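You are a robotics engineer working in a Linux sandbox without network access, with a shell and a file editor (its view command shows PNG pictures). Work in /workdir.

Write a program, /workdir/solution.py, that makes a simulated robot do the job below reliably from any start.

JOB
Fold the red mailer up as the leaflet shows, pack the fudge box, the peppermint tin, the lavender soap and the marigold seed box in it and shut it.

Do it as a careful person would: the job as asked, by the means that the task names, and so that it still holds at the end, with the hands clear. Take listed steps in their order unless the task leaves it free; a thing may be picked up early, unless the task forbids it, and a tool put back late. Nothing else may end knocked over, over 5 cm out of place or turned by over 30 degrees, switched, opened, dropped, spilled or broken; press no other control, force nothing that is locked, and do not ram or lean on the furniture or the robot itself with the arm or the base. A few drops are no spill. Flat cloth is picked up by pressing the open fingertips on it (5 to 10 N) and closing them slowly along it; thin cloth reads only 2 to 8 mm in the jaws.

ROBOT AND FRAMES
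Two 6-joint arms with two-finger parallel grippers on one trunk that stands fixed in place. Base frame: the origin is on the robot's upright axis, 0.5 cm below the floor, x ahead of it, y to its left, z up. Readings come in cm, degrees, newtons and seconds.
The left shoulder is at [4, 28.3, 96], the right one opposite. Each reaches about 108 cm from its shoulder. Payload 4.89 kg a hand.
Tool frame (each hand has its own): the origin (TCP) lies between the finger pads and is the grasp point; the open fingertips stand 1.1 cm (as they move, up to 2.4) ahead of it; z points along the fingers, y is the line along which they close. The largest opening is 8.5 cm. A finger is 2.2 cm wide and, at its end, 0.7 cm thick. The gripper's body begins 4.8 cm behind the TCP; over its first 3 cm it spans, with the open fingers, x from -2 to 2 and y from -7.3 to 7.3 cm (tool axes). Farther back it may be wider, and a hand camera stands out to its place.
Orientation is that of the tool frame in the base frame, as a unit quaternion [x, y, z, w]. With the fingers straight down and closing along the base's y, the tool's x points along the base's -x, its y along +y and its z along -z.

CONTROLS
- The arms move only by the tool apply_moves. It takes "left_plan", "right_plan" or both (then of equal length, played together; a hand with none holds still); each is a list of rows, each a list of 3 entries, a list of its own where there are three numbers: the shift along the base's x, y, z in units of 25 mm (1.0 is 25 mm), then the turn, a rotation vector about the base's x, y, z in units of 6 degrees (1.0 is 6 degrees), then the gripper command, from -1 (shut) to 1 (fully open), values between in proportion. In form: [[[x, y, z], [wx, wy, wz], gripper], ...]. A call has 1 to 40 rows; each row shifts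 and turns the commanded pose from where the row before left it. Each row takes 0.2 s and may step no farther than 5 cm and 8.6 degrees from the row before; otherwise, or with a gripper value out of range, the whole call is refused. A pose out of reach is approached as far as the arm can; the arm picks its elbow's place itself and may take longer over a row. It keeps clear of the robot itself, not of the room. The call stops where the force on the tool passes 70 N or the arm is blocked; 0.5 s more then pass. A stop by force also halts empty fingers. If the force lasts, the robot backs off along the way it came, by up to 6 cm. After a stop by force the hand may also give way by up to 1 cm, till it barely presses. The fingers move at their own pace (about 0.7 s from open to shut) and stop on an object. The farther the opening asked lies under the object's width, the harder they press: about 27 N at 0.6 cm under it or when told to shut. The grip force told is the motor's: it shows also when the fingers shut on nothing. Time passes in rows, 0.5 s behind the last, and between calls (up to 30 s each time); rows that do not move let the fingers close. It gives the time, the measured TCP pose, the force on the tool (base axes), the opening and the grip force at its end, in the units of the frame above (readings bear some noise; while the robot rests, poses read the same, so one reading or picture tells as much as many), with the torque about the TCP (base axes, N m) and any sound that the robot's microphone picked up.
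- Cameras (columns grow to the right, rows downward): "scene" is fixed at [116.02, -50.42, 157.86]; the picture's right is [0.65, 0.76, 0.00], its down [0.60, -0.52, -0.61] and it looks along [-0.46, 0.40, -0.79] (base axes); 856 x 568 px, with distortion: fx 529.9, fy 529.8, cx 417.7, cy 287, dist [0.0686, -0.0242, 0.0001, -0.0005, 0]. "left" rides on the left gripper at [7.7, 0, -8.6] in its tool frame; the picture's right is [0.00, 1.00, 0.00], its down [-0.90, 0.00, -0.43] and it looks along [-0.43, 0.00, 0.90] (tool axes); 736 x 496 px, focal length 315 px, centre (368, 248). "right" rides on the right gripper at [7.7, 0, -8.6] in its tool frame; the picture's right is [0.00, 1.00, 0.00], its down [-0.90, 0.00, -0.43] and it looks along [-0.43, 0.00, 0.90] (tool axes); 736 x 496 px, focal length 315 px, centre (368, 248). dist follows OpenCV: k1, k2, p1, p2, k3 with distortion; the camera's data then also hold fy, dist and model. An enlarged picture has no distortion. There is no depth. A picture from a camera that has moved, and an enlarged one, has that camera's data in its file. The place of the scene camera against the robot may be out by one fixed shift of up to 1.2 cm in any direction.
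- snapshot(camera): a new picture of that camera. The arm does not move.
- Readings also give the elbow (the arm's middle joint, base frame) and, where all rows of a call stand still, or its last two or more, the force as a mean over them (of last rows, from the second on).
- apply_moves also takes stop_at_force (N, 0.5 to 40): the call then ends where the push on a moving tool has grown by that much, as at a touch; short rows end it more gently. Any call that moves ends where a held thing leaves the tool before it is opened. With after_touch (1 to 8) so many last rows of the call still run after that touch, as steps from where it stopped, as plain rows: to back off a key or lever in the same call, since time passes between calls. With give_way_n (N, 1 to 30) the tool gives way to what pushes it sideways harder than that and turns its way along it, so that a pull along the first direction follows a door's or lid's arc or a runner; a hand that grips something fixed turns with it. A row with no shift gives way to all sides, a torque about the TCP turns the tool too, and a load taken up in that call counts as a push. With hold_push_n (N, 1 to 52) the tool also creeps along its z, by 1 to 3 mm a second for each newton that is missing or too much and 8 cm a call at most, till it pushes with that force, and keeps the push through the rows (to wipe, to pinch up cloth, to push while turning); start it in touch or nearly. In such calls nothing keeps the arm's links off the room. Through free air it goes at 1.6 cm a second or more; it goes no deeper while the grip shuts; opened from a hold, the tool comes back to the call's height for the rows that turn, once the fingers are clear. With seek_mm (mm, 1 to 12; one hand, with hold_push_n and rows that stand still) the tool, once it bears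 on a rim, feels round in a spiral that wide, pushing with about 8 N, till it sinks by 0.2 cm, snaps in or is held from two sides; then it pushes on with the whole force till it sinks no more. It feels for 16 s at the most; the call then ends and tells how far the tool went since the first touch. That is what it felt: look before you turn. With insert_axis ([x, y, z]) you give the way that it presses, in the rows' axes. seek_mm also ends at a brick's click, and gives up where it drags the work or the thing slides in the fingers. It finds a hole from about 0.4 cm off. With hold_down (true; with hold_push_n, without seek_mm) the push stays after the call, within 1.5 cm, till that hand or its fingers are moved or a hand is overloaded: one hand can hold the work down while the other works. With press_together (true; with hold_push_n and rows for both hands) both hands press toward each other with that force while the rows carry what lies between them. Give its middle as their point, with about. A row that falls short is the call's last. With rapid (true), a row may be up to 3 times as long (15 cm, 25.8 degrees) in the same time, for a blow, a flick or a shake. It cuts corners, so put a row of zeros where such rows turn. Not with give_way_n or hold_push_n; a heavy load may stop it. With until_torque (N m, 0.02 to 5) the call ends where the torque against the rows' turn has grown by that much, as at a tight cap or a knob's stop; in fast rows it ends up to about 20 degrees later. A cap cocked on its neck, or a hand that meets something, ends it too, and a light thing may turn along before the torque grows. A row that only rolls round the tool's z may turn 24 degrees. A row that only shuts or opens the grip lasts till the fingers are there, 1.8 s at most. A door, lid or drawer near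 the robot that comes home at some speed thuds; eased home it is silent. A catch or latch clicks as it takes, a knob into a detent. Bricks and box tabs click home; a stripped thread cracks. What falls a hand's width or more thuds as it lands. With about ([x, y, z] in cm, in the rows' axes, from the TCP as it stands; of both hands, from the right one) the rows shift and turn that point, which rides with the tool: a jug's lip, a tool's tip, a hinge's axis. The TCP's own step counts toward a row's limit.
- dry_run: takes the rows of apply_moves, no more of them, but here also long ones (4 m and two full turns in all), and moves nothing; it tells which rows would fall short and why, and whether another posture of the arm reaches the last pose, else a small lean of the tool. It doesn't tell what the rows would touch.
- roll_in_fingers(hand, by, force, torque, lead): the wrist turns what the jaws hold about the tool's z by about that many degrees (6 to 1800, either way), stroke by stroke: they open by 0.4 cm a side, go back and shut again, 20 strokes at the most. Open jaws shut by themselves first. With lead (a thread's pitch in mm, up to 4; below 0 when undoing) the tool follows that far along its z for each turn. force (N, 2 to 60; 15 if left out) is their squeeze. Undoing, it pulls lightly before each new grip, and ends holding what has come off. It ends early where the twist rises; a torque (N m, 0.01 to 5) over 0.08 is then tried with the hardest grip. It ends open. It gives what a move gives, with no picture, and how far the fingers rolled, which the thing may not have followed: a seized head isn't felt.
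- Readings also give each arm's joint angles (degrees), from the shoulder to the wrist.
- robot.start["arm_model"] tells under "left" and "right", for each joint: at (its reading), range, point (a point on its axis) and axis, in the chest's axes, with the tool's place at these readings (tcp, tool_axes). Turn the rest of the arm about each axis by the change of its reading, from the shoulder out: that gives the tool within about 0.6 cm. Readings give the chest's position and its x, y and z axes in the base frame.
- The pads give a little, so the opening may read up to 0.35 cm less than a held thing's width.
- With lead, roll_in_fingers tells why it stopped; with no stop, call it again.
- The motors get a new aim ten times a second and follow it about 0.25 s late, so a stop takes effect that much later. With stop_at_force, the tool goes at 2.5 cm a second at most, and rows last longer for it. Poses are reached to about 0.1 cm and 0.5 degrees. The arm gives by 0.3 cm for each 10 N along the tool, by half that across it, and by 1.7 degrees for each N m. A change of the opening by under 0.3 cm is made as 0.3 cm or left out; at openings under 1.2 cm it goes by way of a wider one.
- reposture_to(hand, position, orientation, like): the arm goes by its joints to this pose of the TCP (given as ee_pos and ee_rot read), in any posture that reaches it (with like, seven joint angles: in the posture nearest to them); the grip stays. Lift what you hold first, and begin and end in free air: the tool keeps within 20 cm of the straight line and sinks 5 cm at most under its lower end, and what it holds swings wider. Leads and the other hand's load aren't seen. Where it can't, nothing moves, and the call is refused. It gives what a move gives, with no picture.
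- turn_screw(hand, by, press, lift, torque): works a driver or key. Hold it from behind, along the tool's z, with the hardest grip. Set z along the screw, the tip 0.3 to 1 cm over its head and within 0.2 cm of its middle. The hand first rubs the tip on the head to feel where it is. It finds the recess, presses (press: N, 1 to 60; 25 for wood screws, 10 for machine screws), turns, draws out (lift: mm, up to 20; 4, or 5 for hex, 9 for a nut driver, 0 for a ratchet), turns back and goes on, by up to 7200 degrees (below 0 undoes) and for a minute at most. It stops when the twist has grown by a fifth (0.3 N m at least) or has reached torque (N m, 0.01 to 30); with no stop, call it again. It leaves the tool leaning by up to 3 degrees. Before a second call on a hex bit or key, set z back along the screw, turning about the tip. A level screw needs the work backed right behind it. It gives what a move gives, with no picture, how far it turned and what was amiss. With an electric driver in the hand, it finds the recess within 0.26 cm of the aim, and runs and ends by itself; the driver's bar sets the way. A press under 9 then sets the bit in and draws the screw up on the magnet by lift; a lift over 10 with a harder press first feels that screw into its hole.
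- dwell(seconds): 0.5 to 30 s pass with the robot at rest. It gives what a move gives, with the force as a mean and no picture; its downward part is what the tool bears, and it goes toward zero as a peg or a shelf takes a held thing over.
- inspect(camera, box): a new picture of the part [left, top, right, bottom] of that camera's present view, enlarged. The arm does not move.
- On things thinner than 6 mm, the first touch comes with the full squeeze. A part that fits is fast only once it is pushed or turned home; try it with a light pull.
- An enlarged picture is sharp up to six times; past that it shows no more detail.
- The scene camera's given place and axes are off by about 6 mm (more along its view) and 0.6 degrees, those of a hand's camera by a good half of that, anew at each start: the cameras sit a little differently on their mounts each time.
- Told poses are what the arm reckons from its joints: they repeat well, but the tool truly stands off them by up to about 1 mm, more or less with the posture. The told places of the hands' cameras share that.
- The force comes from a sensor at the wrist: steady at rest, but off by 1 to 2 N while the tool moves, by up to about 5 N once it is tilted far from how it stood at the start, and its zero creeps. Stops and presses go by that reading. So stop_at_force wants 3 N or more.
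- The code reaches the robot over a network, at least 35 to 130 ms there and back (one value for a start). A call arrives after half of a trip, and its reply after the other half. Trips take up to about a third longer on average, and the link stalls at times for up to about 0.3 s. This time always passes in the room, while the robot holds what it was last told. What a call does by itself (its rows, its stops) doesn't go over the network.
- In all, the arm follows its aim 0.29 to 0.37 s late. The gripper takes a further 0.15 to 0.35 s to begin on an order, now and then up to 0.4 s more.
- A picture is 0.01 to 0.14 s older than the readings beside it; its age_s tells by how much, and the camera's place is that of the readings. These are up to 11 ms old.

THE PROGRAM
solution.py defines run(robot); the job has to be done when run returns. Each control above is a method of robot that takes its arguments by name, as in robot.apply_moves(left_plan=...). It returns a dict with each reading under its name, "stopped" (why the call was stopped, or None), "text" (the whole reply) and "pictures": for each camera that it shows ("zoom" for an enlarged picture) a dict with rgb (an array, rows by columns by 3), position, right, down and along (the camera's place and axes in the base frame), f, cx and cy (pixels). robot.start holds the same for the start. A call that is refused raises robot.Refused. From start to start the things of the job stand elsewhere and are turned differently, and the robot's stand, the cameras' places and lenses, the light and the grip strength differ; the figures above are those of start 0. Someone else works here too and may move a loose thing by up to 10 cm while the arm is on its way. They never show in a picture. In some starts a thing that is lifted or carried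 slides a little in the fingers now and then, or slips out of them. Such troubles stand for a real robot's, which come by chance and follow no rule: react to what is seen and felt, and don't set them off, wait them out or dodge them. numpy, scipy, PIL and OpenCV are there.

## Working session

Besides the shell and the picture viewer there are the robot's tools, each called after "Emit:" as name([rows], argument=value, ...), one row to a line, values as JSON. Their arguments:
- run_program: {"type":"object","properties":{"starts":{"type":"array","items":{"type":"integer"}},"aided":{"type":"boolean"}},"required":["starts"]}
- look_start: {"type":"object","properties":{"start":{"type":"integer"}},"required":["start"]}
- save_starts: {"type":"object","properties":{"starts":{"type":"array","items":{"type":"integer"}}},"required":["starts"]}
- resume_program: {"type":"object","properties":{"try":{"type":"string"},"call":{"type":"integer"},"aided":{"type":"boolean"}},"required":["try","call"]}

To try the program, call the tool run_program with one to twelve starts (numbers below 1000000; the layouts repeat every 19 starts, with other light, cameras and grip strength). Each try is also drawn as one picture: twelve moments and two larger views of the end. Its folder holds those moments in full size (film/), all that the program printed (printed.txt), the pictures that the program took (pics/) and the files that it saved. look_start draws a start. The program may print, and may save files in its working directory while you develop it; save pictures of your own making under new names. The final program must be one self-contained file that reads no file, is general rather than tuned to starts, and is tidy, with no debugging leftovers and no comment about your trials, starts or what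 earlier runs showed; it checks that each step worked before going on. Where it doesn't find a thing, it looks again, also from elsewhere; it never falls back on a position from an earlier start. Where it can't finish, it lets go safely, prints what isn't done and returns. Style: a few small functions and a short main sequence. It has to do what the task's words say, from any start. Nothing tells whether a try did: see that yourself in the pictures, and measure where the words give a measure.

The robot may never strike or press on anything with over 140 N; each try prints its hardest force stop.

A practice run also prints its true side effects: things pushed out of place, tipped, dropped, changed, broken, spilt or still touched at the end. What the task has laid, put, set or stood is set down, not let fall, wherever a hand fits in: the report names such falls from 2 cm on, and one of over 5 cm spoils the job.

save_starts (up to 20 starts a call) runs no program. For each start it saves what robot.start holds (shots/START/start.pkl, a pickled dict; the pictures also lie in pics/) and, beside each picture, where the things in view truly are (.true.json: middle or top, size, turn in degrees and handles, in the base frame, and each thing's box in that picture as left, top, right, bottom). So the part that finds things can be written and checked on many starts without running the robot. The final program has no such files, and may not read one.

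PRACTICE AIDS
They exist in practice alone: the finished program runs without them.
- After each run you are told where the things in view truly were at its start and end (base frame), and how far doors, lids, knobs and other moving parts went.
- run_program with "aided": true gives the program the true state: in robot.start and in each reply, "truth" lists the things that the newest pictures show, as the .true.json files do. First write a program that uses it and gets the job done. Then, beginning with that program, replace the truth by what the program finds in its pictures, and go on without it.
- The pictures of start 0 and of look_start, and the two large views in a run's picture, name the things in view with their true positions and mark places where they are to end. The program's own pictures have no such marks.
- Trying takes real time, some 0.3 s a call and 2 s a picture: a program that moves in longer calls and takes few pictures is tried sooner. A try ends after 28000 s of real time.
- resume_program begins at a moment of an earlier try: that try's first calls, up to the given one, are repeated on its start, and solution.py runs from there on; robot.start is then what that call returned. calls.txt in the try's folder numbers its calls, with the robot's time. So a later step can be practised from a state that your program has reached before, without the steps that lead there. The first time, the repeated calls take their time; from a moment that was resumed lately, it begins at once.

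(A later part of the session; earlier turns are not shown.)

```bash
cd /workdir && cat src/c_model.py src/d_vision.py
```

```text
# ---------------------------------------------------------------- the mailer

CARD = 0.3
HALF_DEPTH = 5.65
HALF_WIDTH = 9.33
WALL_TOP = 6.6
LID_HINGE = vec(0, HALF_DEPTH, 6.45)
LID_LENGTH = 10.97
WING_HINGE = 8.17


def die_cut():
    """Each panel's parent, a point on its crease, the crease's axis and its outline, lying flat."""
    def mirrored(half):
        return half + [(-x, y) for x, y in half[::-1]]

    ear = [(9, 5.88), (9, 11.63), (11.65, 11.45), (14.08, 10.05), (14.08, 6.27), (13.65, 5.88)]
    wing = [(8.2, 12.25), (9.05, 12.42), (9.9, 12.8), (10.7, 13.4), (11.6, 14.28), (12.5, 15.47),
            (13.38, 16.86), (13.38, 20.3), (8.17, 22.15)]
    tuck = [(7.6, 22.92), (7.53, 26.45), (7.36, 27.2), (6.9, 27.85), (6.2, 28.3), (5.4, 28.45)]
    panels = {
        "floor": (None, (0, 0), X, mirrored([(9.33, -5.65), (9.33, 5.65)])),
        "front": ("floor", (0, -5.65), -X, mirrored([(9.05, -5.65), (9.05, -11.9)])),
        "back": ("floor", (0, 5.65), X, mirrored([(9.05, 5.65), (9.05, 11.95)])),
        "lid": ("back", (0, 11.95), X, mirrored([(8.2, 11.95), (8.17, 22.15), (8.03, 22.92)])),
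        "tuck": ("lid", (0, 22.92), X, mirrored(tuck)),
    }
    for s in SIDES:
        for name, parent, crease, outline in (
                ("front ear", "front", 9, [(x, -y) for x, y in ear]),
                ("back ear", "back", 9, ear),
                ("wing", "lid", 8.17, wing),
                ("outer", "floor", 9.33, [(9.33, -5.7), (15.62, -5.7), (15.62, 5.7), (9.33, 5.7)]),
                ("top", ("outer", s), 15.62, [(15.62, -5.3), (16.32, -5.3), (16.32, 5.3), (15.62, 5.3)]),
                ("inner", ("top", s), 16.32, [(16.32, -5.3), (22.15, -4.95), (22.15, 4.95), (16.32, 5.3)])):
            panels[name, s] = (parent, (s * crease, 0), -s * Y, [(s * x, y) for x, y in outline])
    return {name: (parent, vec(*crease, CARD / 2), axis, np.array([vec(x, y, CARD / 2) for x, y in outline]))
            for name, (parent, crease, axis, outline) in panels.items()}


PANELS = die_cut()


def along_outline(outline, step):
    """Points along a closed outline, and its direction at each."""
    points, directions = [], []
    for a, b in zip(outline, np.roll(outline, -1, 0)):
        count = int(norm(b - a) / step) + 1
        points += [a + (b - a) * (k + 0.5) / count for k in range(count)]
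        directions += [(b - a) / norm(b - a)] * count
    return np.array(points), np.array(directions)


class Mailer(Frame):
    """Where the mailer is, and how far each of its creases is folded."""

    def __init__(self, origin, yaw):
        super().__init__(origin, yaw)
        self.angles = {}

    def panels(self, changes=None):
        """Each panel's outline and normal in the base frame."""
        angles = {**self.angles, **(changes or {})}
        placed, panels = {None: (self.axes, self.origin)}, {}
        for name, (parent, crease, axis, outline) in PANELS.items():
            (R, shift), fold = placed[parent], rot(axis, angles.get(name, 0))
            R, shift = placed[name] = R @ fold, shift + R @ (crease - fold @ crease)
            panels[name] = outline @ R.T + shift, R[:, 2]
        return panels

    def cloud(self):
        """Points spread over all the panels."""
        points = []
        for outline, _ in self.panels().values():
            middle = outline.mean(0)
            points += [along_outline(middle + (outline - middle) * part, 1.2)[0] for part in (1, 0.7, 0.4, 0.1)]
        return np.vstack(points)


FLAT_BLANK = Mailer(vec(0, 0), 0).cloud()


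# ---------------------------------------------------------------- pictures

class View:
    """A white-balanced picture with its camera; `error` is that camera's mounting error."""

    def __init__(self, camera, picture, error, balls):
        self.camera, self.picture, self.error = camera, picture, error
        rgb = cv2.GaussianBlur(np.asarray(picture["rgb"], np.float32), (0, 0), 0.7)
        pale = rgb[rgb.min(2) >= 0.72 * rgb.max(2)]
        white = np.median(pale[pale[:, 1] >= np.percentile(pale[:, 1], 60)], 0) + 1
        self.rgb = rgb = (rgb / white).astype(np.float32)
        red, green, blue = rgb.transpose(2, 0, 1)
        hue, _, self.value = cv2.split(cv2.cvtColor(rgb, cv2.COLOR_RGB2HSV))
        self.hue = (hue + 50) % 360 - 50
        self.saturation = np.ptp(rgb, axis=2) / (self.value + 0.05)
        self.redness = red - green - abs(green - blue)
        self.red_share = self.redness / (red + 0.05)
        position, axes = self.place()
        ring = np.array([heading(angle) for angle in range(0, 360, 30)]) @ axes
        self.robot = self.silhouette(centre + 1.3 * radius * ring for centre, radius in balls
                                     if (centre - position) @ axes[2] > 2 * radius)

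    def place(self, error=None):
        """The camera's position and its axes as rows."""
        error = self.error if error is None else error
        axes = np.array([self.picture[key] for key in ("right", "down", "along")])
        return self.picture["position"] + error[:3] @ axes, rot(error[3:]) @ axes

    def project(self, points, error=None):
        """Column and row of base-frame points."""
        picture, (position, axes) = self.picture, self.place(error)
        local = (points - position) @ axes.T
        x, y = (local[..., k] / np.maximum(local[..., 2], 0.5) for k in (0, 1))
        k1, k2, p1, p2, k3 = picture.get("dist", np.zeros(5))
        r = np.minimum(x * x + y * y, 1.2)
        bulge = 1 + k1 * r + k2 * r ** 2 + k3 * r ** 3
        x, y = (x * bulge + 2 * p1 * x * y + p2 * (r + 2 * x * x), y * bulge + 2 * p2 * x * y + p1 * (r + 2 * y * y))
        return np.stack([picture["cx"] + picture["f"] * x, picture["cy"] + picture.get("fy", picture["f"]) * y], -1) - 0.5

    def on_plane(self, pixels, z):
        """The points at the height z that these pixels show."""
        (position, axes), aimed = self.place(), pixels - np.array([self.picture["cx"], self.picture["cy"]])
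        for _ in range(4):
            rays = np.c_[aimed, np.full(len(aimed), self.picture["f"])] @ axes
            aimed = aimed + pixels - self.project(position + rays)
        return position + rays * (z - position[2]) / np.minimum(rays[:, 2:], -1)

    def scale(self, points):
        """Pixels per cm at these points."""
        position, axes = self.place()
        return self.picture["f"] / np.maximum((points - position) @ axes[2], 0.5)

    def sample(self, image, points):
        return read_pixels(image, self.project(points))

    def silhouette(self, shapes):
        """The pixels covered by convex shapes."""
        mask = np.zeros(self.value.shape, np.uint8)
        for shape in shapes:
            cv2.fillConvexPoly(mask, cv2.convexHull(np.int32(self.project(shape) * 8)), 1, shift=3)
        return mask > 0


def read_pixels(image, pixels):
    return ndimage.map_coordinates(np.float32(image), [pixels[..., 1], pixels[..., 0]], order=1)


MAP_X, MAP_Y = np.arange(10, 140), np.arange(-115, 116)


def map_points(z):
    """The points of a one-centimetre map of the room in front of the robot, at one height."""
    return grid(MAP_X, MAP_Y, [z]).reshape(len(MAP_X), len(MAP_Y), 3)


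def find_pattern(views, reds, others, z):
    """Match and frame of the best place on the plane z for a pattern of red and other points."""
    pad, layers, best = 35, {}, (-np.inf, None)
    for level in set(reds[:, 2]) | set(others[:, 2]):
        votes = [view.sample(np.where((view.saturation > 0.25) & (abs(view.hue) < 24), 1, -1) * (view.value > 0.15),
                             map_points(z + level)) for view in views]
        layers[level] = np.pad(np.clip(sum(votes), -1.5, 1.5), pad)
    for yaw in range(-180, 180, 4):
        match = 0
        for points, sign in ((reds, 1), (others, -1)):
            cells = np.round(points @ rot(Z, yaw).T).astype(int) + pad
            match += sum(layers[level][i:i + len(MAP_X), j:j + len(MAP_Y)]
                         for (i, j, _), level in zip(cells, points[:, 2])) * (sign / len(points))
        if match.max() > best[0]:
            i, j = np.unravel_index(match.argmax(), match.shape)
            best = match.max(), Frame(vec(MAP_X[i], MAP_Y[j], z), yaw)
    return best


def find_blank(views, heights):
    """The flat mailer's rough place, or None."""
    points = grid(np.arange(-27, 28, 3), np.arange(-17, 34, 3), [CARD])
    gap = cKDTree(FLAT_BLANK).query(points)[0]
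    finds = [find_pattern(views, points[gap < 0.9], points[(gap > 1.5) & (gap < 5)], z) for z in heights]
    match, frame = max(finds, key=lambda find: find[0])
    return Mailer(frame.origin, frame.yaw) if match > 1 else None


def on_leaflet(across, up):
    """Points of the leaflet's leaning board, from the middle of its foot."""
    return grid(across, up) @ np.array([X, vec(0, sin(27), cos(27))])


def find_leaflet(views, z):
    """The frame of the leaflet's foot, found by its three rows of red drawings, or None."""
    columns, rows = np.array([-13.3, 0, 13.3]), np.array([4.6, 13.2, 21.6])
    drawings = on_leaflet(np.r_[columns - 1.5, columns + 1.5], np.r_[rows - 1, rows + 1])
    paper = np.vstack([on_leaflet([-20, -6.7, 6.7, 20], [*rows, 9.2, 18.2, 26]), on_leaflet(columns, [0.3, 9.2, 18.2, 29])])
    match, frame = find_pattern(views, drawings, paper, z)
    return frame if match > 1.1 else None


def find_edges(view, mailer, names, leeway):
    """Outline points of the named panels, the picture's outward normals there and the red edges seen."""
    panels, eye = mailer.panels(), view.place()[0]
    faces = {name: outline + normal * CARD / 2 * np.sign((eye - outline[0]) @ normal)
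             for name, (outline, normal) in panels.items()}
    covered = view.silhouette(faces.values())
    points, normals = [], []
    for name in names:
        spots, directions = along_outline(faces[name], 0.6)
        pixels = view.project(spots)
        outward = (view.project(spots + 0.05 * directions) - pixels)[:, ::-1] * [1, -1]
        outward *= np.sign(((pixels - view.project(faces[name].mean(0))) * outward).sum(1))[:, None]
        points.append(spots)
        normals.append(outward / (norm(outward)[:, None] + 1e-9))
    points, normals = np.vstack(points), np.vstack(normals)
    pixels, span = view.project(points), np.clip(leeway * view.scale(points), 3, 40)[:, None]
    steps = np.arange(-44, 44.1, 0.5)
    lines = pixels[:, None] + steps[:, None] * normals[:, None]
    free = ~((read_pixels(covered, lines) > 0.5) & (steps > 2) & (steps < span + 4)).any(1)
    fall = -ndimage.gaussian_filter1d(read_pixels(view.redness, lines), 1.5, order=1)
    peak, each = np.where(abs(steps) <= span, fall, -1).argmax(1), np.arange(len(points))
    before, at, after = (fall[each, peak + k] for k in (-1, 0, 1))
    between = np.clip(0.25 * (after - before) / np.maximum(2 * at - before - after, 1e-6), -0.5, 0.5)
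    seen = pixels + (steps[peak] + between)[:, None] * normals
    inside, outside = seen - 2.5 * normals, seen + 3 * normals
    keep = (free & (read_pixels(view.red_share, inside) > 0.2) & (read_pixels(view.value, outside + 3 * normals) > 0.3)
            & (read_pixels(view.redness, outside) < 0.4 * read_pixels(view.redness, inside)))
    return points[keep], normals[keep], seen[keep]


def fit_mailer(views, mailer, names, height_doubt=1e-3, calibrate=False):
    """Move the mailer, and if asked the cameras, to where its edges are seen; gives how many agree."""
    errors = {view.camera: view.error for view in views if calibrate}
    doubts = np.array([[0.8] * 3 + [0.5] * 3 if camera == "scene" else [0.3] * 6 for camera in errors]).ravel()

    def misfit(values):
        moved = Frame(mailer.origin + values[:3], mailer.yaw + values[3])
        tried = dict(zip(errors, values[4:].reshape(-1, 6)))
        gaps = [((view.project(moved.outward(mailer.inward(points)), tried.get(view.camera)) - seen) * normals).sum(1)
                / (1 + 0.08 * view.scale(points)) for view, (points, normals, seen) in zip(views, edges)]
        return np.concatenate([*gaps, values[:4] / [3, 3, height_doubt, 10], values[4:] / doubts])

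    for leeway in (2.5, 1.5, 0.8, 0.4):
        edges = [find_edges(view, mailer, names, leeway) for view in views]
        count = sum(len(points) for points, _, _ in edges)
        values, weights = np.concatenate([np.zeros(4), *errors.values()]), np.ones(count + 4 + len(doubts))
        for _ in range(4):
            values = least_squares(lambda v: misfit(v) * weights, values, method="lm", max_nfev=100).x
            gaps = misfit(values)[:count]
            weights[:count] = (1 + gaps ** 2) ** -0.5
        mailer.origin, mailer.yaw = mailer.origin + values[:3], mailer.yaw + values[3]
        for error, found in zip(errors.values(), values[4:].reshape(-1, 6)):
            error[:] = found
    return (abs(gaps) < 1).sum()
```

```bash
cd /workdir && cat src/e_things.py; cat my/tv.py; cat my/util.py
```

```text
def fold_angle(views, mailer, name, angles, leaflet):
    """Of the angles that explain nearly the most red in the pictures, the one closest to the expected."""
    explained = np.zeros(len(angles))
    for view in views:
        shapes = [view.silhouette(outline for outline, _ in mailer.panels({name: angle}).values()) for angle in angles]
        shown = np.any(shapes, 0) & (view.red_share > 0.2) & (view.value > 0.1)
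        if shown.sum() > 100:
            red = shown & (view.red_share > 0.55 * np.median(view.red_share[shown]))
            red &= ~view.silhouette([leaflet.outward(on_leaflet([-21, 21], [0, 26]))])
            pixel_area = max(view.scale(mailer.panels()[name][0].mean(0)), 1) ** -2
            explained += [(red & shape).sum() * pixel_area for shape in shapes]
    likely = np.array(angles)[explained >= explained.max() - 3]
    return likely[abs(likely - mailer.angles[name]).argmin()]


def map_table(views, mailer, leaflet):
    """For each point of the map, how far inside the table's edge it lies."""
    points, votes = map_points(mailer.origin[2]), 0
    for view in views:
        pale = (view.saturation < 0.14) & (view.value > 0.4)
        coloured = (view.saturation > 0.2) & (view.red_share < 0.25)
        votes += view.sample((pale - 2.0 * coloured) * ~view.robot, points) * (1 if view.camera == "scene" else 0.3)
    near = (leaflet.inward(points)[..., 1] < 12) & (norm(points - mailer.origin) < 62)
    seen = ndimage.binary_opening((votes > 0.5) & near, np.ones((3, 3)))
    parts, _ = ndimage.label(seen)
    beside = cKDTree(mailer.cloud()).query(points)[0] < 4
    touching = [part for part in np.unique(parts[beside]) if part and (parts == part).sum() > 150]
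    if not touching:
        raise Trouble("the table was not found")
    top = np.zeros(seen.shape, np.uint8)
    cv2.fillConvexPoly(top, cv2.convexHull(np.int32(np.argwhere(np.isin(parts, touching))[:, ::-1])), 1)
    return ndimage.distance_transform_edt(top) - ndimage.distance_transform_edt(1 - top) + 0.5 - top


# Range of hues, usual hue and brightness against the table.
GOODS = {"fudge box": (8, 44, 25, 0.55), "peppermint tin": (125, 190, 158, 0.7),
         "lavender soap": (232, 290, 259, 0.85), "marigold seed box": (28, 68, 46, 0.95)}


class Good(Frame):
    """One of the things to pack: a block with its length along x."""

    def __init__(self, name, origin, yaw=0.0, size=(6.5, 4.1, 1.9)):
        super().__init__(origin, yaw)
        self.name, self.size = name, np.array(size)

    def corners(self):
        return self.outward(grid([-0.5, 0.5], [-0.5, 0.5], [0, 1]) * self.size)

    def cloud(self):
        return self.outward(grid(np.linspace(-0.5, 0.5, 7), np.linspace(-0.5, 0.5, 5), [0.5, 1]) * self.size)


def plain_areas(view, colour, z):
    """The pixels of a colour that belong to large even surfaces, such as the floor."""
    shades = np.log(view.rgb + 0.1)
    slope = norm(np.dstack([ndimage.gaussian_gradient_magnitude(shades[..., k], 1.0) for k in range(3)]))
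    parts, _ = ndimage.label(ndimage.binary_opening(colour & (slope < max(0.02, 2.5 * np.median(slope)))))
    largest_good = 60 * (view.picture["f"] / (view.place()[0][2] - z)) ** 2
    return ndimage.binary_dilation((np.bincount(parts.ravel()) > largest_good)[parts] & (parts > 0), iterations=2)


def sightings(view, name, z):
    """The patches of a good's colour and size in a picture, as (doubt, good, outline in pixels)."""
    low, high, hue, brightness = GOODS[name]
    reds = view.red_share[(view.red_share > 0.3) & (view.value > 0.3)]
    colour = ((view.hue > low) & (view.hue < high) & (view.saturation > (0.22 if high < 90 else 0.14))
              & (view.value > 0.1) & (view.red_share < (0.65 * np.median(reds) if len(reds) > 500 else 0.35)))
    colour &= ~plain_areas(view, colour, z)
    parts, _ = ndimage.label(ndimage.binary_opening(ndimage.binary_closing(colour, iterations=3), iterations=3))
    for label in np.flatnonzero(np.bincount(parts.ravel()) > 60)[1:]:
        patch = parts == label
        outline = cv2.convexHull(np.int32(np.argwhere(patch)[:, ::-1]))[:, 0]
        middle, sides, turn = cv2.minAreaRect(np.float32(view.on_plane(outline, z + 1)[:, :2]))
        length, width = max(sides), min(sides)
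        if 4.5 < length < 12 and 3 < width < 9:
            around = ndimage.binary_dilation(patch, iterations=10) & ~ndimage.binary_dilation(patch, iterations=4)
            shade = np.median(view.value[patch]) / np.percentile(view.value[around], 85)
            fill = ndimage.binary_fill_holes(patch).sum() / cv2.contourArea(outline)
            doubt = norm([(length - 7.2) / 2, (width - 5) / 2, 8 * max(0, 1 - fill),
                          (np.median(view.hue[patch]) - hue) / 10, (shade - brightness) / 0.25])
            STAT[:]=np.median(view.hue[patch]),shade,np.median(view.saturation[patch]),fill
            yield doubt, Good(name, vec(*middle, z), turn + 90 * (sides[0] < sides[1])), outline


def fit_good(good, outlines):
    """The block whose silhouettes match the outlines, given as (view, pixels), and its misfit in cm."""
    directions = np.array([heading(angle)[:2] for angle in range(0, 360, 6)]).T

    def block(values):
        return Good(good.name, vec(*values[:2], good.origin[2]), values[2], values[3:])

    def misfit(values):
        gaps = [((view.project(block(values).corners()) @ directions).max(0) - (pixels @ directions).max(0))
                / view.scale(good.origin) for view, pixels in outlines]
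        return np.concatenate([*gaps, 0.15 * (values[3:] - good.size)])

    fits = [least_squares(misfit, [*good.origin[:2], good.yaw + turn, *good.size], loss="soft_l1", f_scale=0.1)
            for turn in (0, 45, 90, 135)]
    best = min(fits, key=lambda fit: fit.cost)
    return block(best.x), best.fun.std()


import sys,time,types,pickle,os; sys.path.insert(0,'/workdir/my')
import util
for f in 'a_geom b_rig c_model d_vision e_things'.split(): exec(open(f'/workdir/src/{f}.py').read())
np.set_printoptions(precision=2,suppress=True)
STAT=[]; S={}; E=[]; D={}
for i in map(int,sys.argv[1:]):
    T=util.truth(i); s=util.start(i); rig=Rig(types.SimpleNamespace(start=s))
    views=[View(c,p,np.zeros(6),rig.balls()) for c,p in s['pictures'].items()]
    m=find_blank(views,range(70,80,4)); n=fit_mailer(views,m,PANELS,5,True)
    l=find_leaflet(views,m.origin[2]); tb=map_table(views,m,l)
    D[i]=dict(mailer=(m.origin,m.yaw),leaflet=(l.origin,l.yaw),table=tb,goods={n:(T[n]['centre'],T[n]['yaw'],T[n]['size']) for n in GOODS})
    out=[]
    for name in GOODS:
        ok=9; bad=[]; O=[]
        for v in views:
            for d,g,o in sightings(v,name,m.origin[2]):
                e=norm((g.origin-T[name]['centre'])[:2])
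                if e<2.5:
                    ok=min(ok,d); S.setdefault(name,[]).append(list(STAT))
                    if d<1.3: O.append((v,o)); G=g
                elif read_pixels(tb,(g.origin[[1,0]]-[MAP_Y[0],MAP_X[0]])[None])[0]>-3 and l.inward(g.origin)[1]<8 and d<2.5: bad.append((v.camera[0],round(d,1),g.origin[:2].round()))
        if ok>1.3 or bad: out.append(f'{name[0]}: {ok:.1f} {bad}')
        if len(O)>1:
            g,r=fit_good(G,O); E.append([*(g.origin-T[name]['centre'])[:2],(g.yaw-T[name]['yaw']+90)%180-90,*(g.size-T[name]['size']),r])
    if out: print(i,' | '.join(out))
for n,v in S.items(): v=np.array(v); print(n,len(v),v.min(0),np.median(v,0),v.max(0))
E=np.array(E); print(len(E),np.median(E,0),E.std(0))
pickle.dump(D,open('/workdir/my/rooms.pkl','wb'))
import json,pickle,numpy as np,cv2
def truth(i):
    T={}
    for c in ['left','right','scene']:
        for t in json.load(open(f'/workdir/shots/{i}/pics/000_{c}.true.json'))['things']: T[t['name']]=t
    return T
def start(i): return pickle.load(open(f'/workdir/shots/{i}/start.pkl','rb'))
def load(f):
    c=json.load(open(f.replace('.png','.json'))); c={k:(np.array(v) if isinstance(v,list) else v) for k,v in c.items()}
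    c['rgb']=cv2.imread(f)[:,:,::-1].copy(); return c
def proj(c,P):
    d=np.asarray(P,float)-c['position']; z=d@c['along']; x=d@c['right']/z; y=d@c['down']/z
    if 'dist' in c:
        k1,k2,p1,p2,k3=c['dist']; r=x*x+y*y; s=1+k1*r+k2*r*r+k3*r**3
        x,y=x*s+2*p1*x*y+p2*(r+2*x*x),y*s+p1*(r+2*y*y)+2*p2*x*y
        x=np.where(r>1.5,1e3,x)
    x=np.where(z<1,1e3,x)
    return np.stack([c['cx']+c['f']*x,c['cy']+c.get('fy',c['f'])*y],-1)
def warp(c,P):
    uv=proj(c,P).astype(np.float32); return cv2.remap(c['rgb'],uv[...,0]-.5,uv[...,1]-.5,cv2.INTER_LINEAR)
```

```bash
cd /workdir && cat dev/lib0.py dev/steps.py
```

```text
import time
import numpy as np
from scipy.spatial.transform import Rotation as Rot
np.set_printoptions(precision=2, suppress=True, linewidth=200)
HANDS=('left','right')
def unit(v):
    v=np.asarray(v,float); return v/np.linalg.norm(v)
def rot(axis,deg): return Rot.from_rotvec(unit(axis)*np.radians(deg)).as_matrix()
X,Y,Z=np.eye(3)
def frame(z,x):
    z=unit(z); x=np.asarray(x,float); x=unit(x-z*(x@z)); return np.column_stack([x,np.cross(z,x),z])
def tip_ahead(w):
    return np.sqrt(5.75**2-(w/2-0.57)**2)-3.3
class Rig:
    def __init__(s,robot):
        s.robot=robot; s.T={}; s.take(robot.start); s.sync()
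        s.w={h:(8.5 if s.r[h+'_gripper_width']>8.3 else 0 if s.r[h+'_gripper_width']<0.5 else s.r[h+'_gripper_width']) for h in HANDS}
    def take(s,r):
        if 'left_ee_pos' in r: s.r=r
        s.fresh=set()
        for t in r.get('truth',[]): s.T[t['name'].replace('red mailer ','')]=t; s.fresh.add(t['name'].replace('red mailer ',''))
    def sync(s):
        s.p={h:np.array(s.r[h+'_ee_pos']) for h in HANDS}
        s.R={h:Rot.from_quat(s.r[h+'_ee_rot']).as_matrix() for h in HANDS}
    def poses(s,h,path,step,turn):
        p,R=s.p[h],s.R[h]; out=[]
        for (p1,R1,w1) in path:
            d=np.asarray(p1)-p; rv=Rot.from_matrix(R1@R.T).as_rotvec()
            n=int(max(1,np.ceil(np.linalg.norm(d)/step),np.ceil(np.degrees(np.linalg.norm(rv))/turn)))
            out+=[(p+d*k/n,Rot.from_rotvec(rv*k/n).as_matrix()@R,w1) for k in range(1,n+1)]
            p,R=np.asarray(p1,float),R1
        return out
    def rows(s,h,poses):
        out=[]
        for p,R,w in poses:
            out.append([((p-s.p[h])/2.5).tolist(),(np.degrees(Rot.from_matrix(R@s.R[h].T).as_rotvec())/6).tolist(),float(np.clip(w/4.25-1,-1,1))])
            s.p[h],s.R[h],s.w[h]=p,R,w
        return out
    def go(s,step=3.5,turn=8,left=None,right=None,**kw):
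        plans={h:s.poses(h,pa or [(s.p[h],s.R[h],s.w[h])],step,turn) for h,pa in (('left',left),('right',right))}
        used=[h for h,pa in (('left',left),('right',right)) if pa]
        while plans['left']:
            n=max(map(len,plans.values()))
            plans={h:pl+pl[-1:]*(n-len(pl)) for h,pl in plans.items()}
            r=s.robot.apply_moves(**{h+'_plan':s.rows(h,plans[h][:40]) for h in used},**kw)
            s.take(r)
            if r['stopped']:
                print('STOP',r['stopped'][:70]); s.sync()
                if 'left the tool' in r['stopped']:
                    k=min(int(r['stopped'].split('row ')[1].split()[0]),n-1); used=HANDS
                    plans={h:s.poses(h,pl[k:k+1],min(step,.7),turn)+pl[k+1:] for h,pl in plans.items()}
                    continue
                if 'stop_at_force' not in kw: raise RuntimeError('stop')
                return r
            if any(np.linalg.norm(s.p[h]-r[h+'_ee_pos'])>2.5 for h in plans): raise RuntimeError('short')
            plans={h:pl[40:] for h,pl in plans.items()}
        return r
    def mailer(s):
        m=s.T['red mailer']; return np.array(m['centre']),rot(Z,m['yaw'])
    def say(s,tag,names=None):
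        r=s.r; m=s.T.get('red mailer')
        print(f"[{tag}] t={r['time_s']}",*[f"{h[0]}: d={np.array(r[h+'_ee_pos'])-s.p[h]} F={r[h+'_ft_force']}" for h in HANDS],
            m['centre'],m['yaw'],m['tilt'],' '.join(''.join(x[0] for x in n.split())+'='+str(t['now']) for n,t in s.T.items() if 'now' in t and n in s.fresh and abs(t['now'])>0.5))
_log=None
def print(*a):
    global _log
    import builtins
    if _log is None: _log=open('log.txt','w')
    builtins.print(*a,file=_log,flush=True)
def zoom(robot,cam,camname,p,half):
    d=np.asarray(p)-cam['position']; z=d@cam['along']
    u=cam['cx']+cam['f']*(d@cam['right'])/z; v=cam['cy']+cam['f']*(d@cam['down'])/z
    h=half*cam['f']/z; H,W=cam['rgb'].shape[:2]
    return robot.inspect(camera=camname,box=[int(max(0,u-1.5*h)),int(max(0,v-h)),int(min(W,u+1.5*h)),int(min(H,v+h))])
HAND={1:'right',-1:'left'}
def V(x,y,z=0.): return np.array([x,y,z],float)
def cs(a): return np.cos(np.radians(a)),np.sin(np.radians(a))
def tool(cam,lean=V(0,0)):
    R=frame(-Z,cam); n=np.linalg.norm(lean)
    return rot(np.cross(Z,lean),n)@R if n>1e-6 else R
def tip(p,R,w=0,lx=0,ly=0): return (p-R@[lx,ly,tip_ahead(w)],R,w)
def up(pose,dz): return (pose[0]+dz*Z,pose[1],pose[2])
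def at_z(pose,z): return up(pose,z+2.4-pose[0][2])
class Job:
    def __init__(s,robot):
        s.robot=robot; s.g=Rig(robot); s.zt=ZT
        s.sc=robot.start['pictures'].get('scene')
        if s.sc is None:
            r=robot.snapshot(camera='scene'); s.g.take(r); s.sc=r['pictures']['scene']
        s.locate()
    def locate(s):
        c,M=s.g.mailer(); s.o=V(c[0],c[1],s.zt); s.M=M
    def W(s,path): return [(s.o+s.M@p,s.M@R,w) for p,R,w in path]
    def go(s,side,path,tag=None,**kw):
        r=s.g.go(**{HAND[side]:s.W(path)},**kw)
        if tag: s.say(side,tag)
        return r
    def here(s,side):
        h=HAND[side]; return (s.M.T@(s.g.p[h]-s.o),s.M.T@s.g.R[h],s.g.w[h])
    def say(s,side,tag):
        g=s.g; r=g.r; h=HAND[side]; m=g.T['red mailer']
        extra=[l[:150] for l in r['text'].split('\n') if not l.startswith(('left_','right_','time','chest','stops so','left joints','right joints'))]
        print(f"[{tag}] t={r['time_s']} d={(s.M.T@(np.array(r[h+'_ee_pos'])-g.p[h])*10).round().astype(int)} F={(s.M.T@r[h+'_ft_force']).round().astype(int)} w={r[h+'_gripper_width']} hold={r[HAND[-side]+'_ft_force'][2]}",
            (s.M.T@(m['centre']-s.o)).round(1),m['yaw'],m['tilt'],s.news(),*extra)
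        if np.linalg.norm((m['centre']-s.o)[:2])>1.5 and m['tilt']<20: raise RuntimeError('moved')
    def news(s):
        old=s.__dict__.setdefault('old',{}); out=[]
        for n,t in sorted(s.g.T.items()):
            if 'now' in t and abs(t['now']-old.get(n,0))>1.5: old[n]=t['now']; out.append(''.join(x[0] for x in n.split())+'='+str(round(t['now'])))
        return ' '.join(out)
    def dwell(s,side,t,tag=None):
        s.g.take(s.robot.dwell(seconds=t))
        if tag: s.say(side,tag)
    def pic(s,p=V(0,0,6),half=14): s.g.take(zoom(s.robot,s.sc,'scene',s.o+s.M@p,half))
    def travel(s,side,pose,z):
        a=s.here(side)
        A,B=at_z(a,max(z,a[0][2]-2.4)),at_z(pose,max(z,pose[0][2]-2.4))
        base=s.M.T@(V(6,-42*side,96)-s.o)
        def split(q):
            zz=-q[1][:,2]; h=np.hypot(zz[0],zz[1]); lean=V(zz[0],zz[1])/(h+1e-9)*np.degrees(np.arctan2(h,zz[2]))
            x=(rot(np.cross(Z,lean),-np.linalg.norm(lean))@q[1] if h>1e-6 else q[1])[:,0]
            b=base-q[0]; b0=np.degrees(np.arctan2(-b[1],-b[0]))+180
            return np.r_[q[0],lean,b0+(np.degrees(np.arctan2(x[1],x[0]))-b0+180)%360-180]
        u,v=split(A),split(B); out=[A]
        n=int(1+max(abs(u[6]-v[6]),np.linalg.norm(u[3:6]-v[3:6]))//40)
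        for k in range(1,n):
            m=u+(v-u)*k/n; out.append((m[:3],tool(V(*cs(m[6])),m[3:6]),pose[2]))
        return out+[B,pose]

def side_hold(s): return tip(V(17.5*s,0,0.3),tool(s*X,25*s*X),7.5,1.1)
def base_hold(s): return tip(V(4*s,0,0.3),tool(s*X,15*s*X),2.5,1.1)
def wide_hold(e,x,y,lean): return tip(V(x,y,0.3),tool(e*Y,lean*e*Y),6,1.1)
def lag(j,s): return j.M.T@(np.array(j.g.r[HAND[s]+'_ee_pos'])-j.g.p[HAND[s]])
def force(j,s): return j.M.T@j.g.r[HAND[s]+'_ft_force']
def hold(j,s,pose,z=12):
    j.go(s,j.travel(s,up(pose,1.2),z))
    j.go(s,[up(pose,-1.3)],'hold',step=0.7)
def release(j,s,dz=2.5):
    p,R,w=j.here(s)
    try: j.go(s,[(p+1.0*Z,R,w),(p+dz*Z,R,w+0.6)],step=0.8)
    except RuntimeError: j.go(s,[(p+dz*Z,R,w+0.6)],step=0.8)
    if np.linalg.norm(lag(j,s))>0.35: j.g.p[HAND[s]]=np.array(j.g.r[HAND[s]+'_ee_pos']); print('resync')
class Flap:
    def __init__(f,hinge,n,L,cam,lean,m=1):
        f.H,f.n,f.L,f.cam,f.lean,f.m=hinge,n,L,cam,lean,m; f.t=np.cross(Z,n)
    def point(f,a,r):
        c,s=cs(a); return f.H+(r*c+.15*s)*f.n+(.15+r*s-.15*c)*Z
    def corner(f,k,p,yaw,roll,lean=0,depth=0):
        k,yaw,roll=f.m*k,f.m*yaw*1.3,f.m*roll*1.3; R0=tool(f.cam)
        R=rot(f.t,lean)@rot(Z,yaw)@rot(f.n,roll)@R0
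        return tip(p+k*1.35*f.t+depth*R[:,2],R,1.3,-1.1*np.sign(f.cam@f.n),k*1.35*np.sign(R0[:,1]@f.t))
    def push(f,a,depth=2):
        if a<90-f.lean: return f.corner(1,f.point(a,f.L),0,0,f.lean,depth)
        return f.corner(1,f.point(a,f.L-depth),0,0,f.lean)
def pry(j,s,f,z=10,press=0.22):
    e=f.point(0,f.L); n=f.n
    j.go(s,j.travel(s,f.corner(1,e+n+Z,10,0),z)); d0=lag(j,s); F0=force(j,s)
    j.go(s,[f.corner(1,e+.8*n-.25*Z,10,0)],step=0.4)
    z=lag(j,s)[2]-d0[2]-.25; print('  table',round(z,2),'F',(force(j,s)-F0).round(1))
    if force(j,s)[2]-F0[2]>1.5: f.H=f.H+z*Z; e=e+z*Z
    j.go(s,[f.corner(1,e+.8*n-.03*Z,10,0),f.corner(1,e-.4*n-.03*Z,10,0)],None,step=0.3)
    d=lag(j,s)-d0; print('  edge',round(d@n-.4,2),'F',(force(j,s)-F0).round(1))
    f.H=f.H+(d@n-.4)*n; r=f.L-press; e=f.point(0,r)
    j.go(s,[f.corner(1,e-.03*Z,10,0),f.corner(1,e+.62*Z,10,11)],None,step=0.6,turn=5)
    path=[f.corner(1,e+.62*Z,0,11),f.corner(-1,e-.03*Z,-10,11)]
    for h,k in ((1,.3),(1.6,.7),(2.2,1)):
        path.append(f.corner(-1,f.point(np.degrees(np.arcsin(h/r)),r),-10*(1-k),11*(1-k),f.lean*k,.55))
    j.go(s,path,'pried',step=0.6,turn=5)
    j.go(s,[f.corner(1,f.point(a,r),0,0,f.lean,.55) for a in range(10,46,5) if r*cs(a)[1]>2.4],'45',step=2.5)
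def bear(j,s,pose):
    j.go(s,[pose])
    for _ in range(2):
        d=lag(j,s); j.go(s,[(pose[0]-d*min(1,1/np.linalg.norm(d)),)+pose[1:]])
    j.dwell(s,3,'held')
def front_wall(j,s,x):
    f=Flap(V(x,-5.65),-Y,6.25,-Y,25); pry(j,s,f,press=.3)
    j.go(s,[f.push(55,1.2)]+[f.push(a,1.6) for a in (70,85,100,115,128,141)],step=1.5)
    bear(j,s,f.push(154,1.5))
    j.go(s,[f.push(a,1.6) for a in (140,120,100,80,66)]+[f.push(55,-2)],'off',step=2)
def back_flap(s,x): return Flap(V(x,5.65),Y,22.8,-Y,12,s)
def swing(pose,pivot,axis,deg):
    R=rot(axis,deg); return (pivot+R@(pose[0]-pivot),R@pose[1],pose[2])
def wide(pose,w): return (pose[0],pose[1],w)
def back_off(pose,d): return (pose[0]-d*pose[1][:,2],pose[1],pose[2])
def crease_back(j,s,x,wall=88,top=70):
    FH,BH=V(0,-5.65,.15),V(0,5.65,.15)
    def pinch(b,w): return swing(swing(tip(V(x,-5.65,3.4),tool(s*X),0),FH,-X,wall-90-b*.4),BH,-X,b)[:2]+(w,)
    j.go(s,j.travel(s,back_off(pinch(0,4),5),8)+[pinch(0,4)])
    j.go(s,[pinch(0,0)],'pinched')
    j.go(s,[pinch(b,0) for b in np.linspace(0,top,9)[1:]],'lifted')
    j.dwell(s,2,'held'); j.pic()
    j.go(s,[pinch(b,0) for b in np.linspace(top,36,5)[1:]],'down')
    release(j,-s); j.go(-s,[back_off(j.here(-s),4),up(back_off(j.here(-s),4),18)],'holder off')
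    j.go(s,[pinch(b,0) for b in np.linspace(36,0,5)[1:]],'down')
    hold(j,-s,side_hold(-s),14)
    j.go(s,[pinch(0,3)]); j.go(s,[back_off(pinch(0,3),5)],'let go')
def back_over(j,s,x):
    f=back_flap(s,x)
    j.go(s,j.travel(s,(f.push(18,0)[0]+Y,)+f.push(18)[1:],17))
    j.go(s,[f.push(a,1) for a in range(20,61,10)]+[f.push(a) for a in range(70,111,10)],'110',step=4)
    j.go(s,[f.push(120,5),f.push(130,9),f.push(134,14),f.push(136,17.8)],'over',step=3)
    bear(j,s,f.push(154,17.8)); j.pic()
    j.go(s,[f.push(130,17),f.push(115,9)]+[f.push(a) for a in range(100,69,-10)]+[f.push(70,-4)],'off',step=4)
def ear(j,s,e,wall=86,top=140):
    hy=5.65+2.5/np.tan(np.radians(wall))
    def pose(a):
        c,n=cs(a); r=np.interp(a,[-58,-30,15],[6.1,4.4,4])
        return tip(V(s*(9+r*c),e*(hy-r*n),2.6),rot(Z,-s*np.interp(a,[0,135],[0,30])*(e>0))@tool(-Y,50*s*X))
    start=pose(-58); out=(start[0]+4*s*X,start[1],0)
    gate=tip(V(17*s,0,3),start[1])
    j.go(s,[gate,out,start])
    j.go(s,[pose(a) for a in (-30,-5,15,35,55,75)],step=1.6)
    j.go(s,[pose(a) for a in (90,105,120,top)],step=1.6)
    j.dwell(s,4)
    j.go(s,[pose(a) for a in (120,105,90,75,60,45)]+[gate],'off',step=2)
def raise_side(j,s):
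    f=Flap(V(9.33*s,0),s*X,12.82,s*X,20); pry(j,s,f,3)
    j.go(s,[f.push(55,1),f.push(65,1.6),f.push(75)],None,step=2)
    pass
    j.go(s,[f.push(92)],None,step=2)
    j.dwell(s,2,'held')
    j.go(s,[f.push(a) for a in (75,60,45,35)]+[f.push(35,-2)],'off',step=3)
def nudge(j,s,e):
    R=tool(-Y,50*s*X)
    P=lambda x,y:tip(V(s*x,e*y,3),R)
    j.go(s,[P(17,0),P(17,10),P(7.3,10)])
    j.go(s,[P(7.3,6.8)],'nudged',step=1)
    j.go(s,[P(7.3,10),P(17,10),P(17,0)],'off')
def roll_side(j,s):
    def grip(xi,z,w,lean):
        R=tool(-Y,V(s*lean,0)); k=np.sign(R[0,1]*s)
        return tip(V(s*xi,-0.3,z),R,w,0,-k*w/2)
    def push(a,r=11):
        c,n=cs(a); return grip(9.33+r*c+1.2,.15+r*n,4.3,15)
    j.go(s,j.travel(s,push(35,15),8)+[push(35,11)],'at side')
    j.go(s,[push(a) for a in (50,65,80,90)],'up',step=2)
    j.go(s,[grip(*a) for a in ((8.5,11,4.3,15),(6.8,9.5,3.7,20),(6.5,8.2,3.4,20),(6.4,7,3.4,15))],'over',step=.8)
    j.go(s,[grip(*a) for a in ((6.4,5,3.4,5),(6.4,1.5,3.4,0))],'down',step=.8)
    j.go(s,[grip(*a) for a in ((7.5,1.5,2.1,0),(8.3,1.5,1.25,0),(9,1.5,0,0))],'shut',step=.3)
    print([l for l in j.g.r['text'].split('\n') if 'click' in l or 'sound' in l],list(j.g.r))
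    j.go(s,[grip(7.5,1.5,3,0)]*2+[grip(7.5,8,3,0)],'released')
def wall_hold(j,s,z=9):
    p=tip(V(9*s,-3,3.5),tool(-Y,-15*Y),0)
    j.go(s,j.travel(s,wide(back_off(p,4.5),3),z)+[wide(p,3)]); j.go(s,[p],'wall hold')
def wall_release(j,s):
    p=wide(j.here(s),3); j.go(s,[p]); j.go(s,[back_off(p,5)])
def wing(j,s,top=150,z=12.3,r=3.7):
    R=tool(s*X,55*s*X); k=np.sign(R[1,1])
    def pose(a,back):
        c,n=cs(a); y=5.65-r*n+.15*c
        w=min(back-y,6) if a>80 else 5.5
        return tip(V(s*(8.17+r*c+.15*n),y,z),R,w,-1.1,-k*w/2)
    j.go(s,j.travel(s,tip(V(17*s,0,z),R,5.5),z)+[tip(V(17*s,11.5,z),R,5.5),tip(V(12*s,11.5,z-.9),R,5.5)],'behind')
    j.go(s,[pose(a,7.5) for a in (-15,0,20,45,70,90)],'90',step=1.2)
    j.go(s,[pose(110,7.3),pose(125,6.3),pose(top,5.85)],'top',step=.6)
    j.dwell(s,3,'held'); j.pic(V(6*s,4,12),7)
    j.go(s,[pose(125,6.5),pose(105,7.3),pose(85,7.5),pose(60,7.5),tip(V(17*s,3,z),R,5.5)],'off',step=1.2)
def top_hold(s,y=0):
    R=tool(-Y,52*s*X); return tip(V(9.1*s,y,6.65),R,1.4,0,-np.sign(R[0,1]*s)*.7)
def yz(a): return V(0,-cs(a)[1],cs(a)[0])
LH=V(0,5.65,6.45)
def crease_tuck(j,s,top=90):
    A=LH+10.97*Z+2*s*X
    def pinch(b,w): return swing(tip(A+2*Z,tool(s*X),0),A,X,b)[:2]+(w,)
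    j.go(s,j.travel(s,back_off(pinch(0,7),3),24)+[pinch(0,7)]); j.go(s,[pinch(0,0)],'pinched')
    j.go(s,[pinch(b,0) for b in np.linspace(0,top,13)],'turned'); j.dwell(s,3)
    j.go(s,[pinch(b,0) for b in np.linspace(top,top*.58,7)])
    j.go(s,[pinch(top*.58,3)]); j.go(s,[back_off(pinch(top*.58,3),5)],'let go')
def shut(j,s,x=0,r=3,skip=False):
    def cup(l,b,extra=0):
        A=LH+10.97*yz(l)+x*X; F=A+r*yz(l+b)+.15*yz(l+b-90); B=A-3*yz(l)+.15*yz(l-90); d=B-F
        lean=min(20,np.degrees(np.arctan2(-d[2],d[1]))); R=tool(s*X,lean*Y); w=np.linalg.norm(d)
        return tip(F,R,w,0,-np.sign(R[1,1])*w/2)
    def press(l,w=6.5):
        R=tool(s*X,-20*Y); return tip(LH+8*yz(l)+.15*yz(l-90)+x*X,R,w,0,np.sign(R[1,1])*w/2)
    if not skip:
        j.go(s,j.travel(s,cup(-8,40),23)+[cup(0,52)],'at tuck')
        j.go(s,[cup(l,65) for l in (10,20,30)],'30',step=1.5)
        j.go(s,[cup(l,65) for l in (40,50)],'50',step=1.5); j.pic(V(0,0,8),10)
    j.go(s,[cup(51,b) for b in (75,85,95,105,115,122)],'tucked',step=.7,turn=4)
    j.go(s,[cup(61,120)],'in',step=.7,turn=4)
    j.go(s,[cup(68,113)],'in',step=.7,turn=4); j.pic(V(0,0,8),10)
    j.go(s,[press(70)]*2,'open',turn=4)
    j.go(s,[press(80),press(90)],'90',step=.5)
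    j.go(s,[press(94)],'94',step=.5); j.dwell(s,3,'held'); j.pic(V(0,0,5),9)
    j.go(s,[up(press(90),1)],step=.3); j.go(s,[up(press(90),10)],'off'); j.dwell(s,3,'waited')
```

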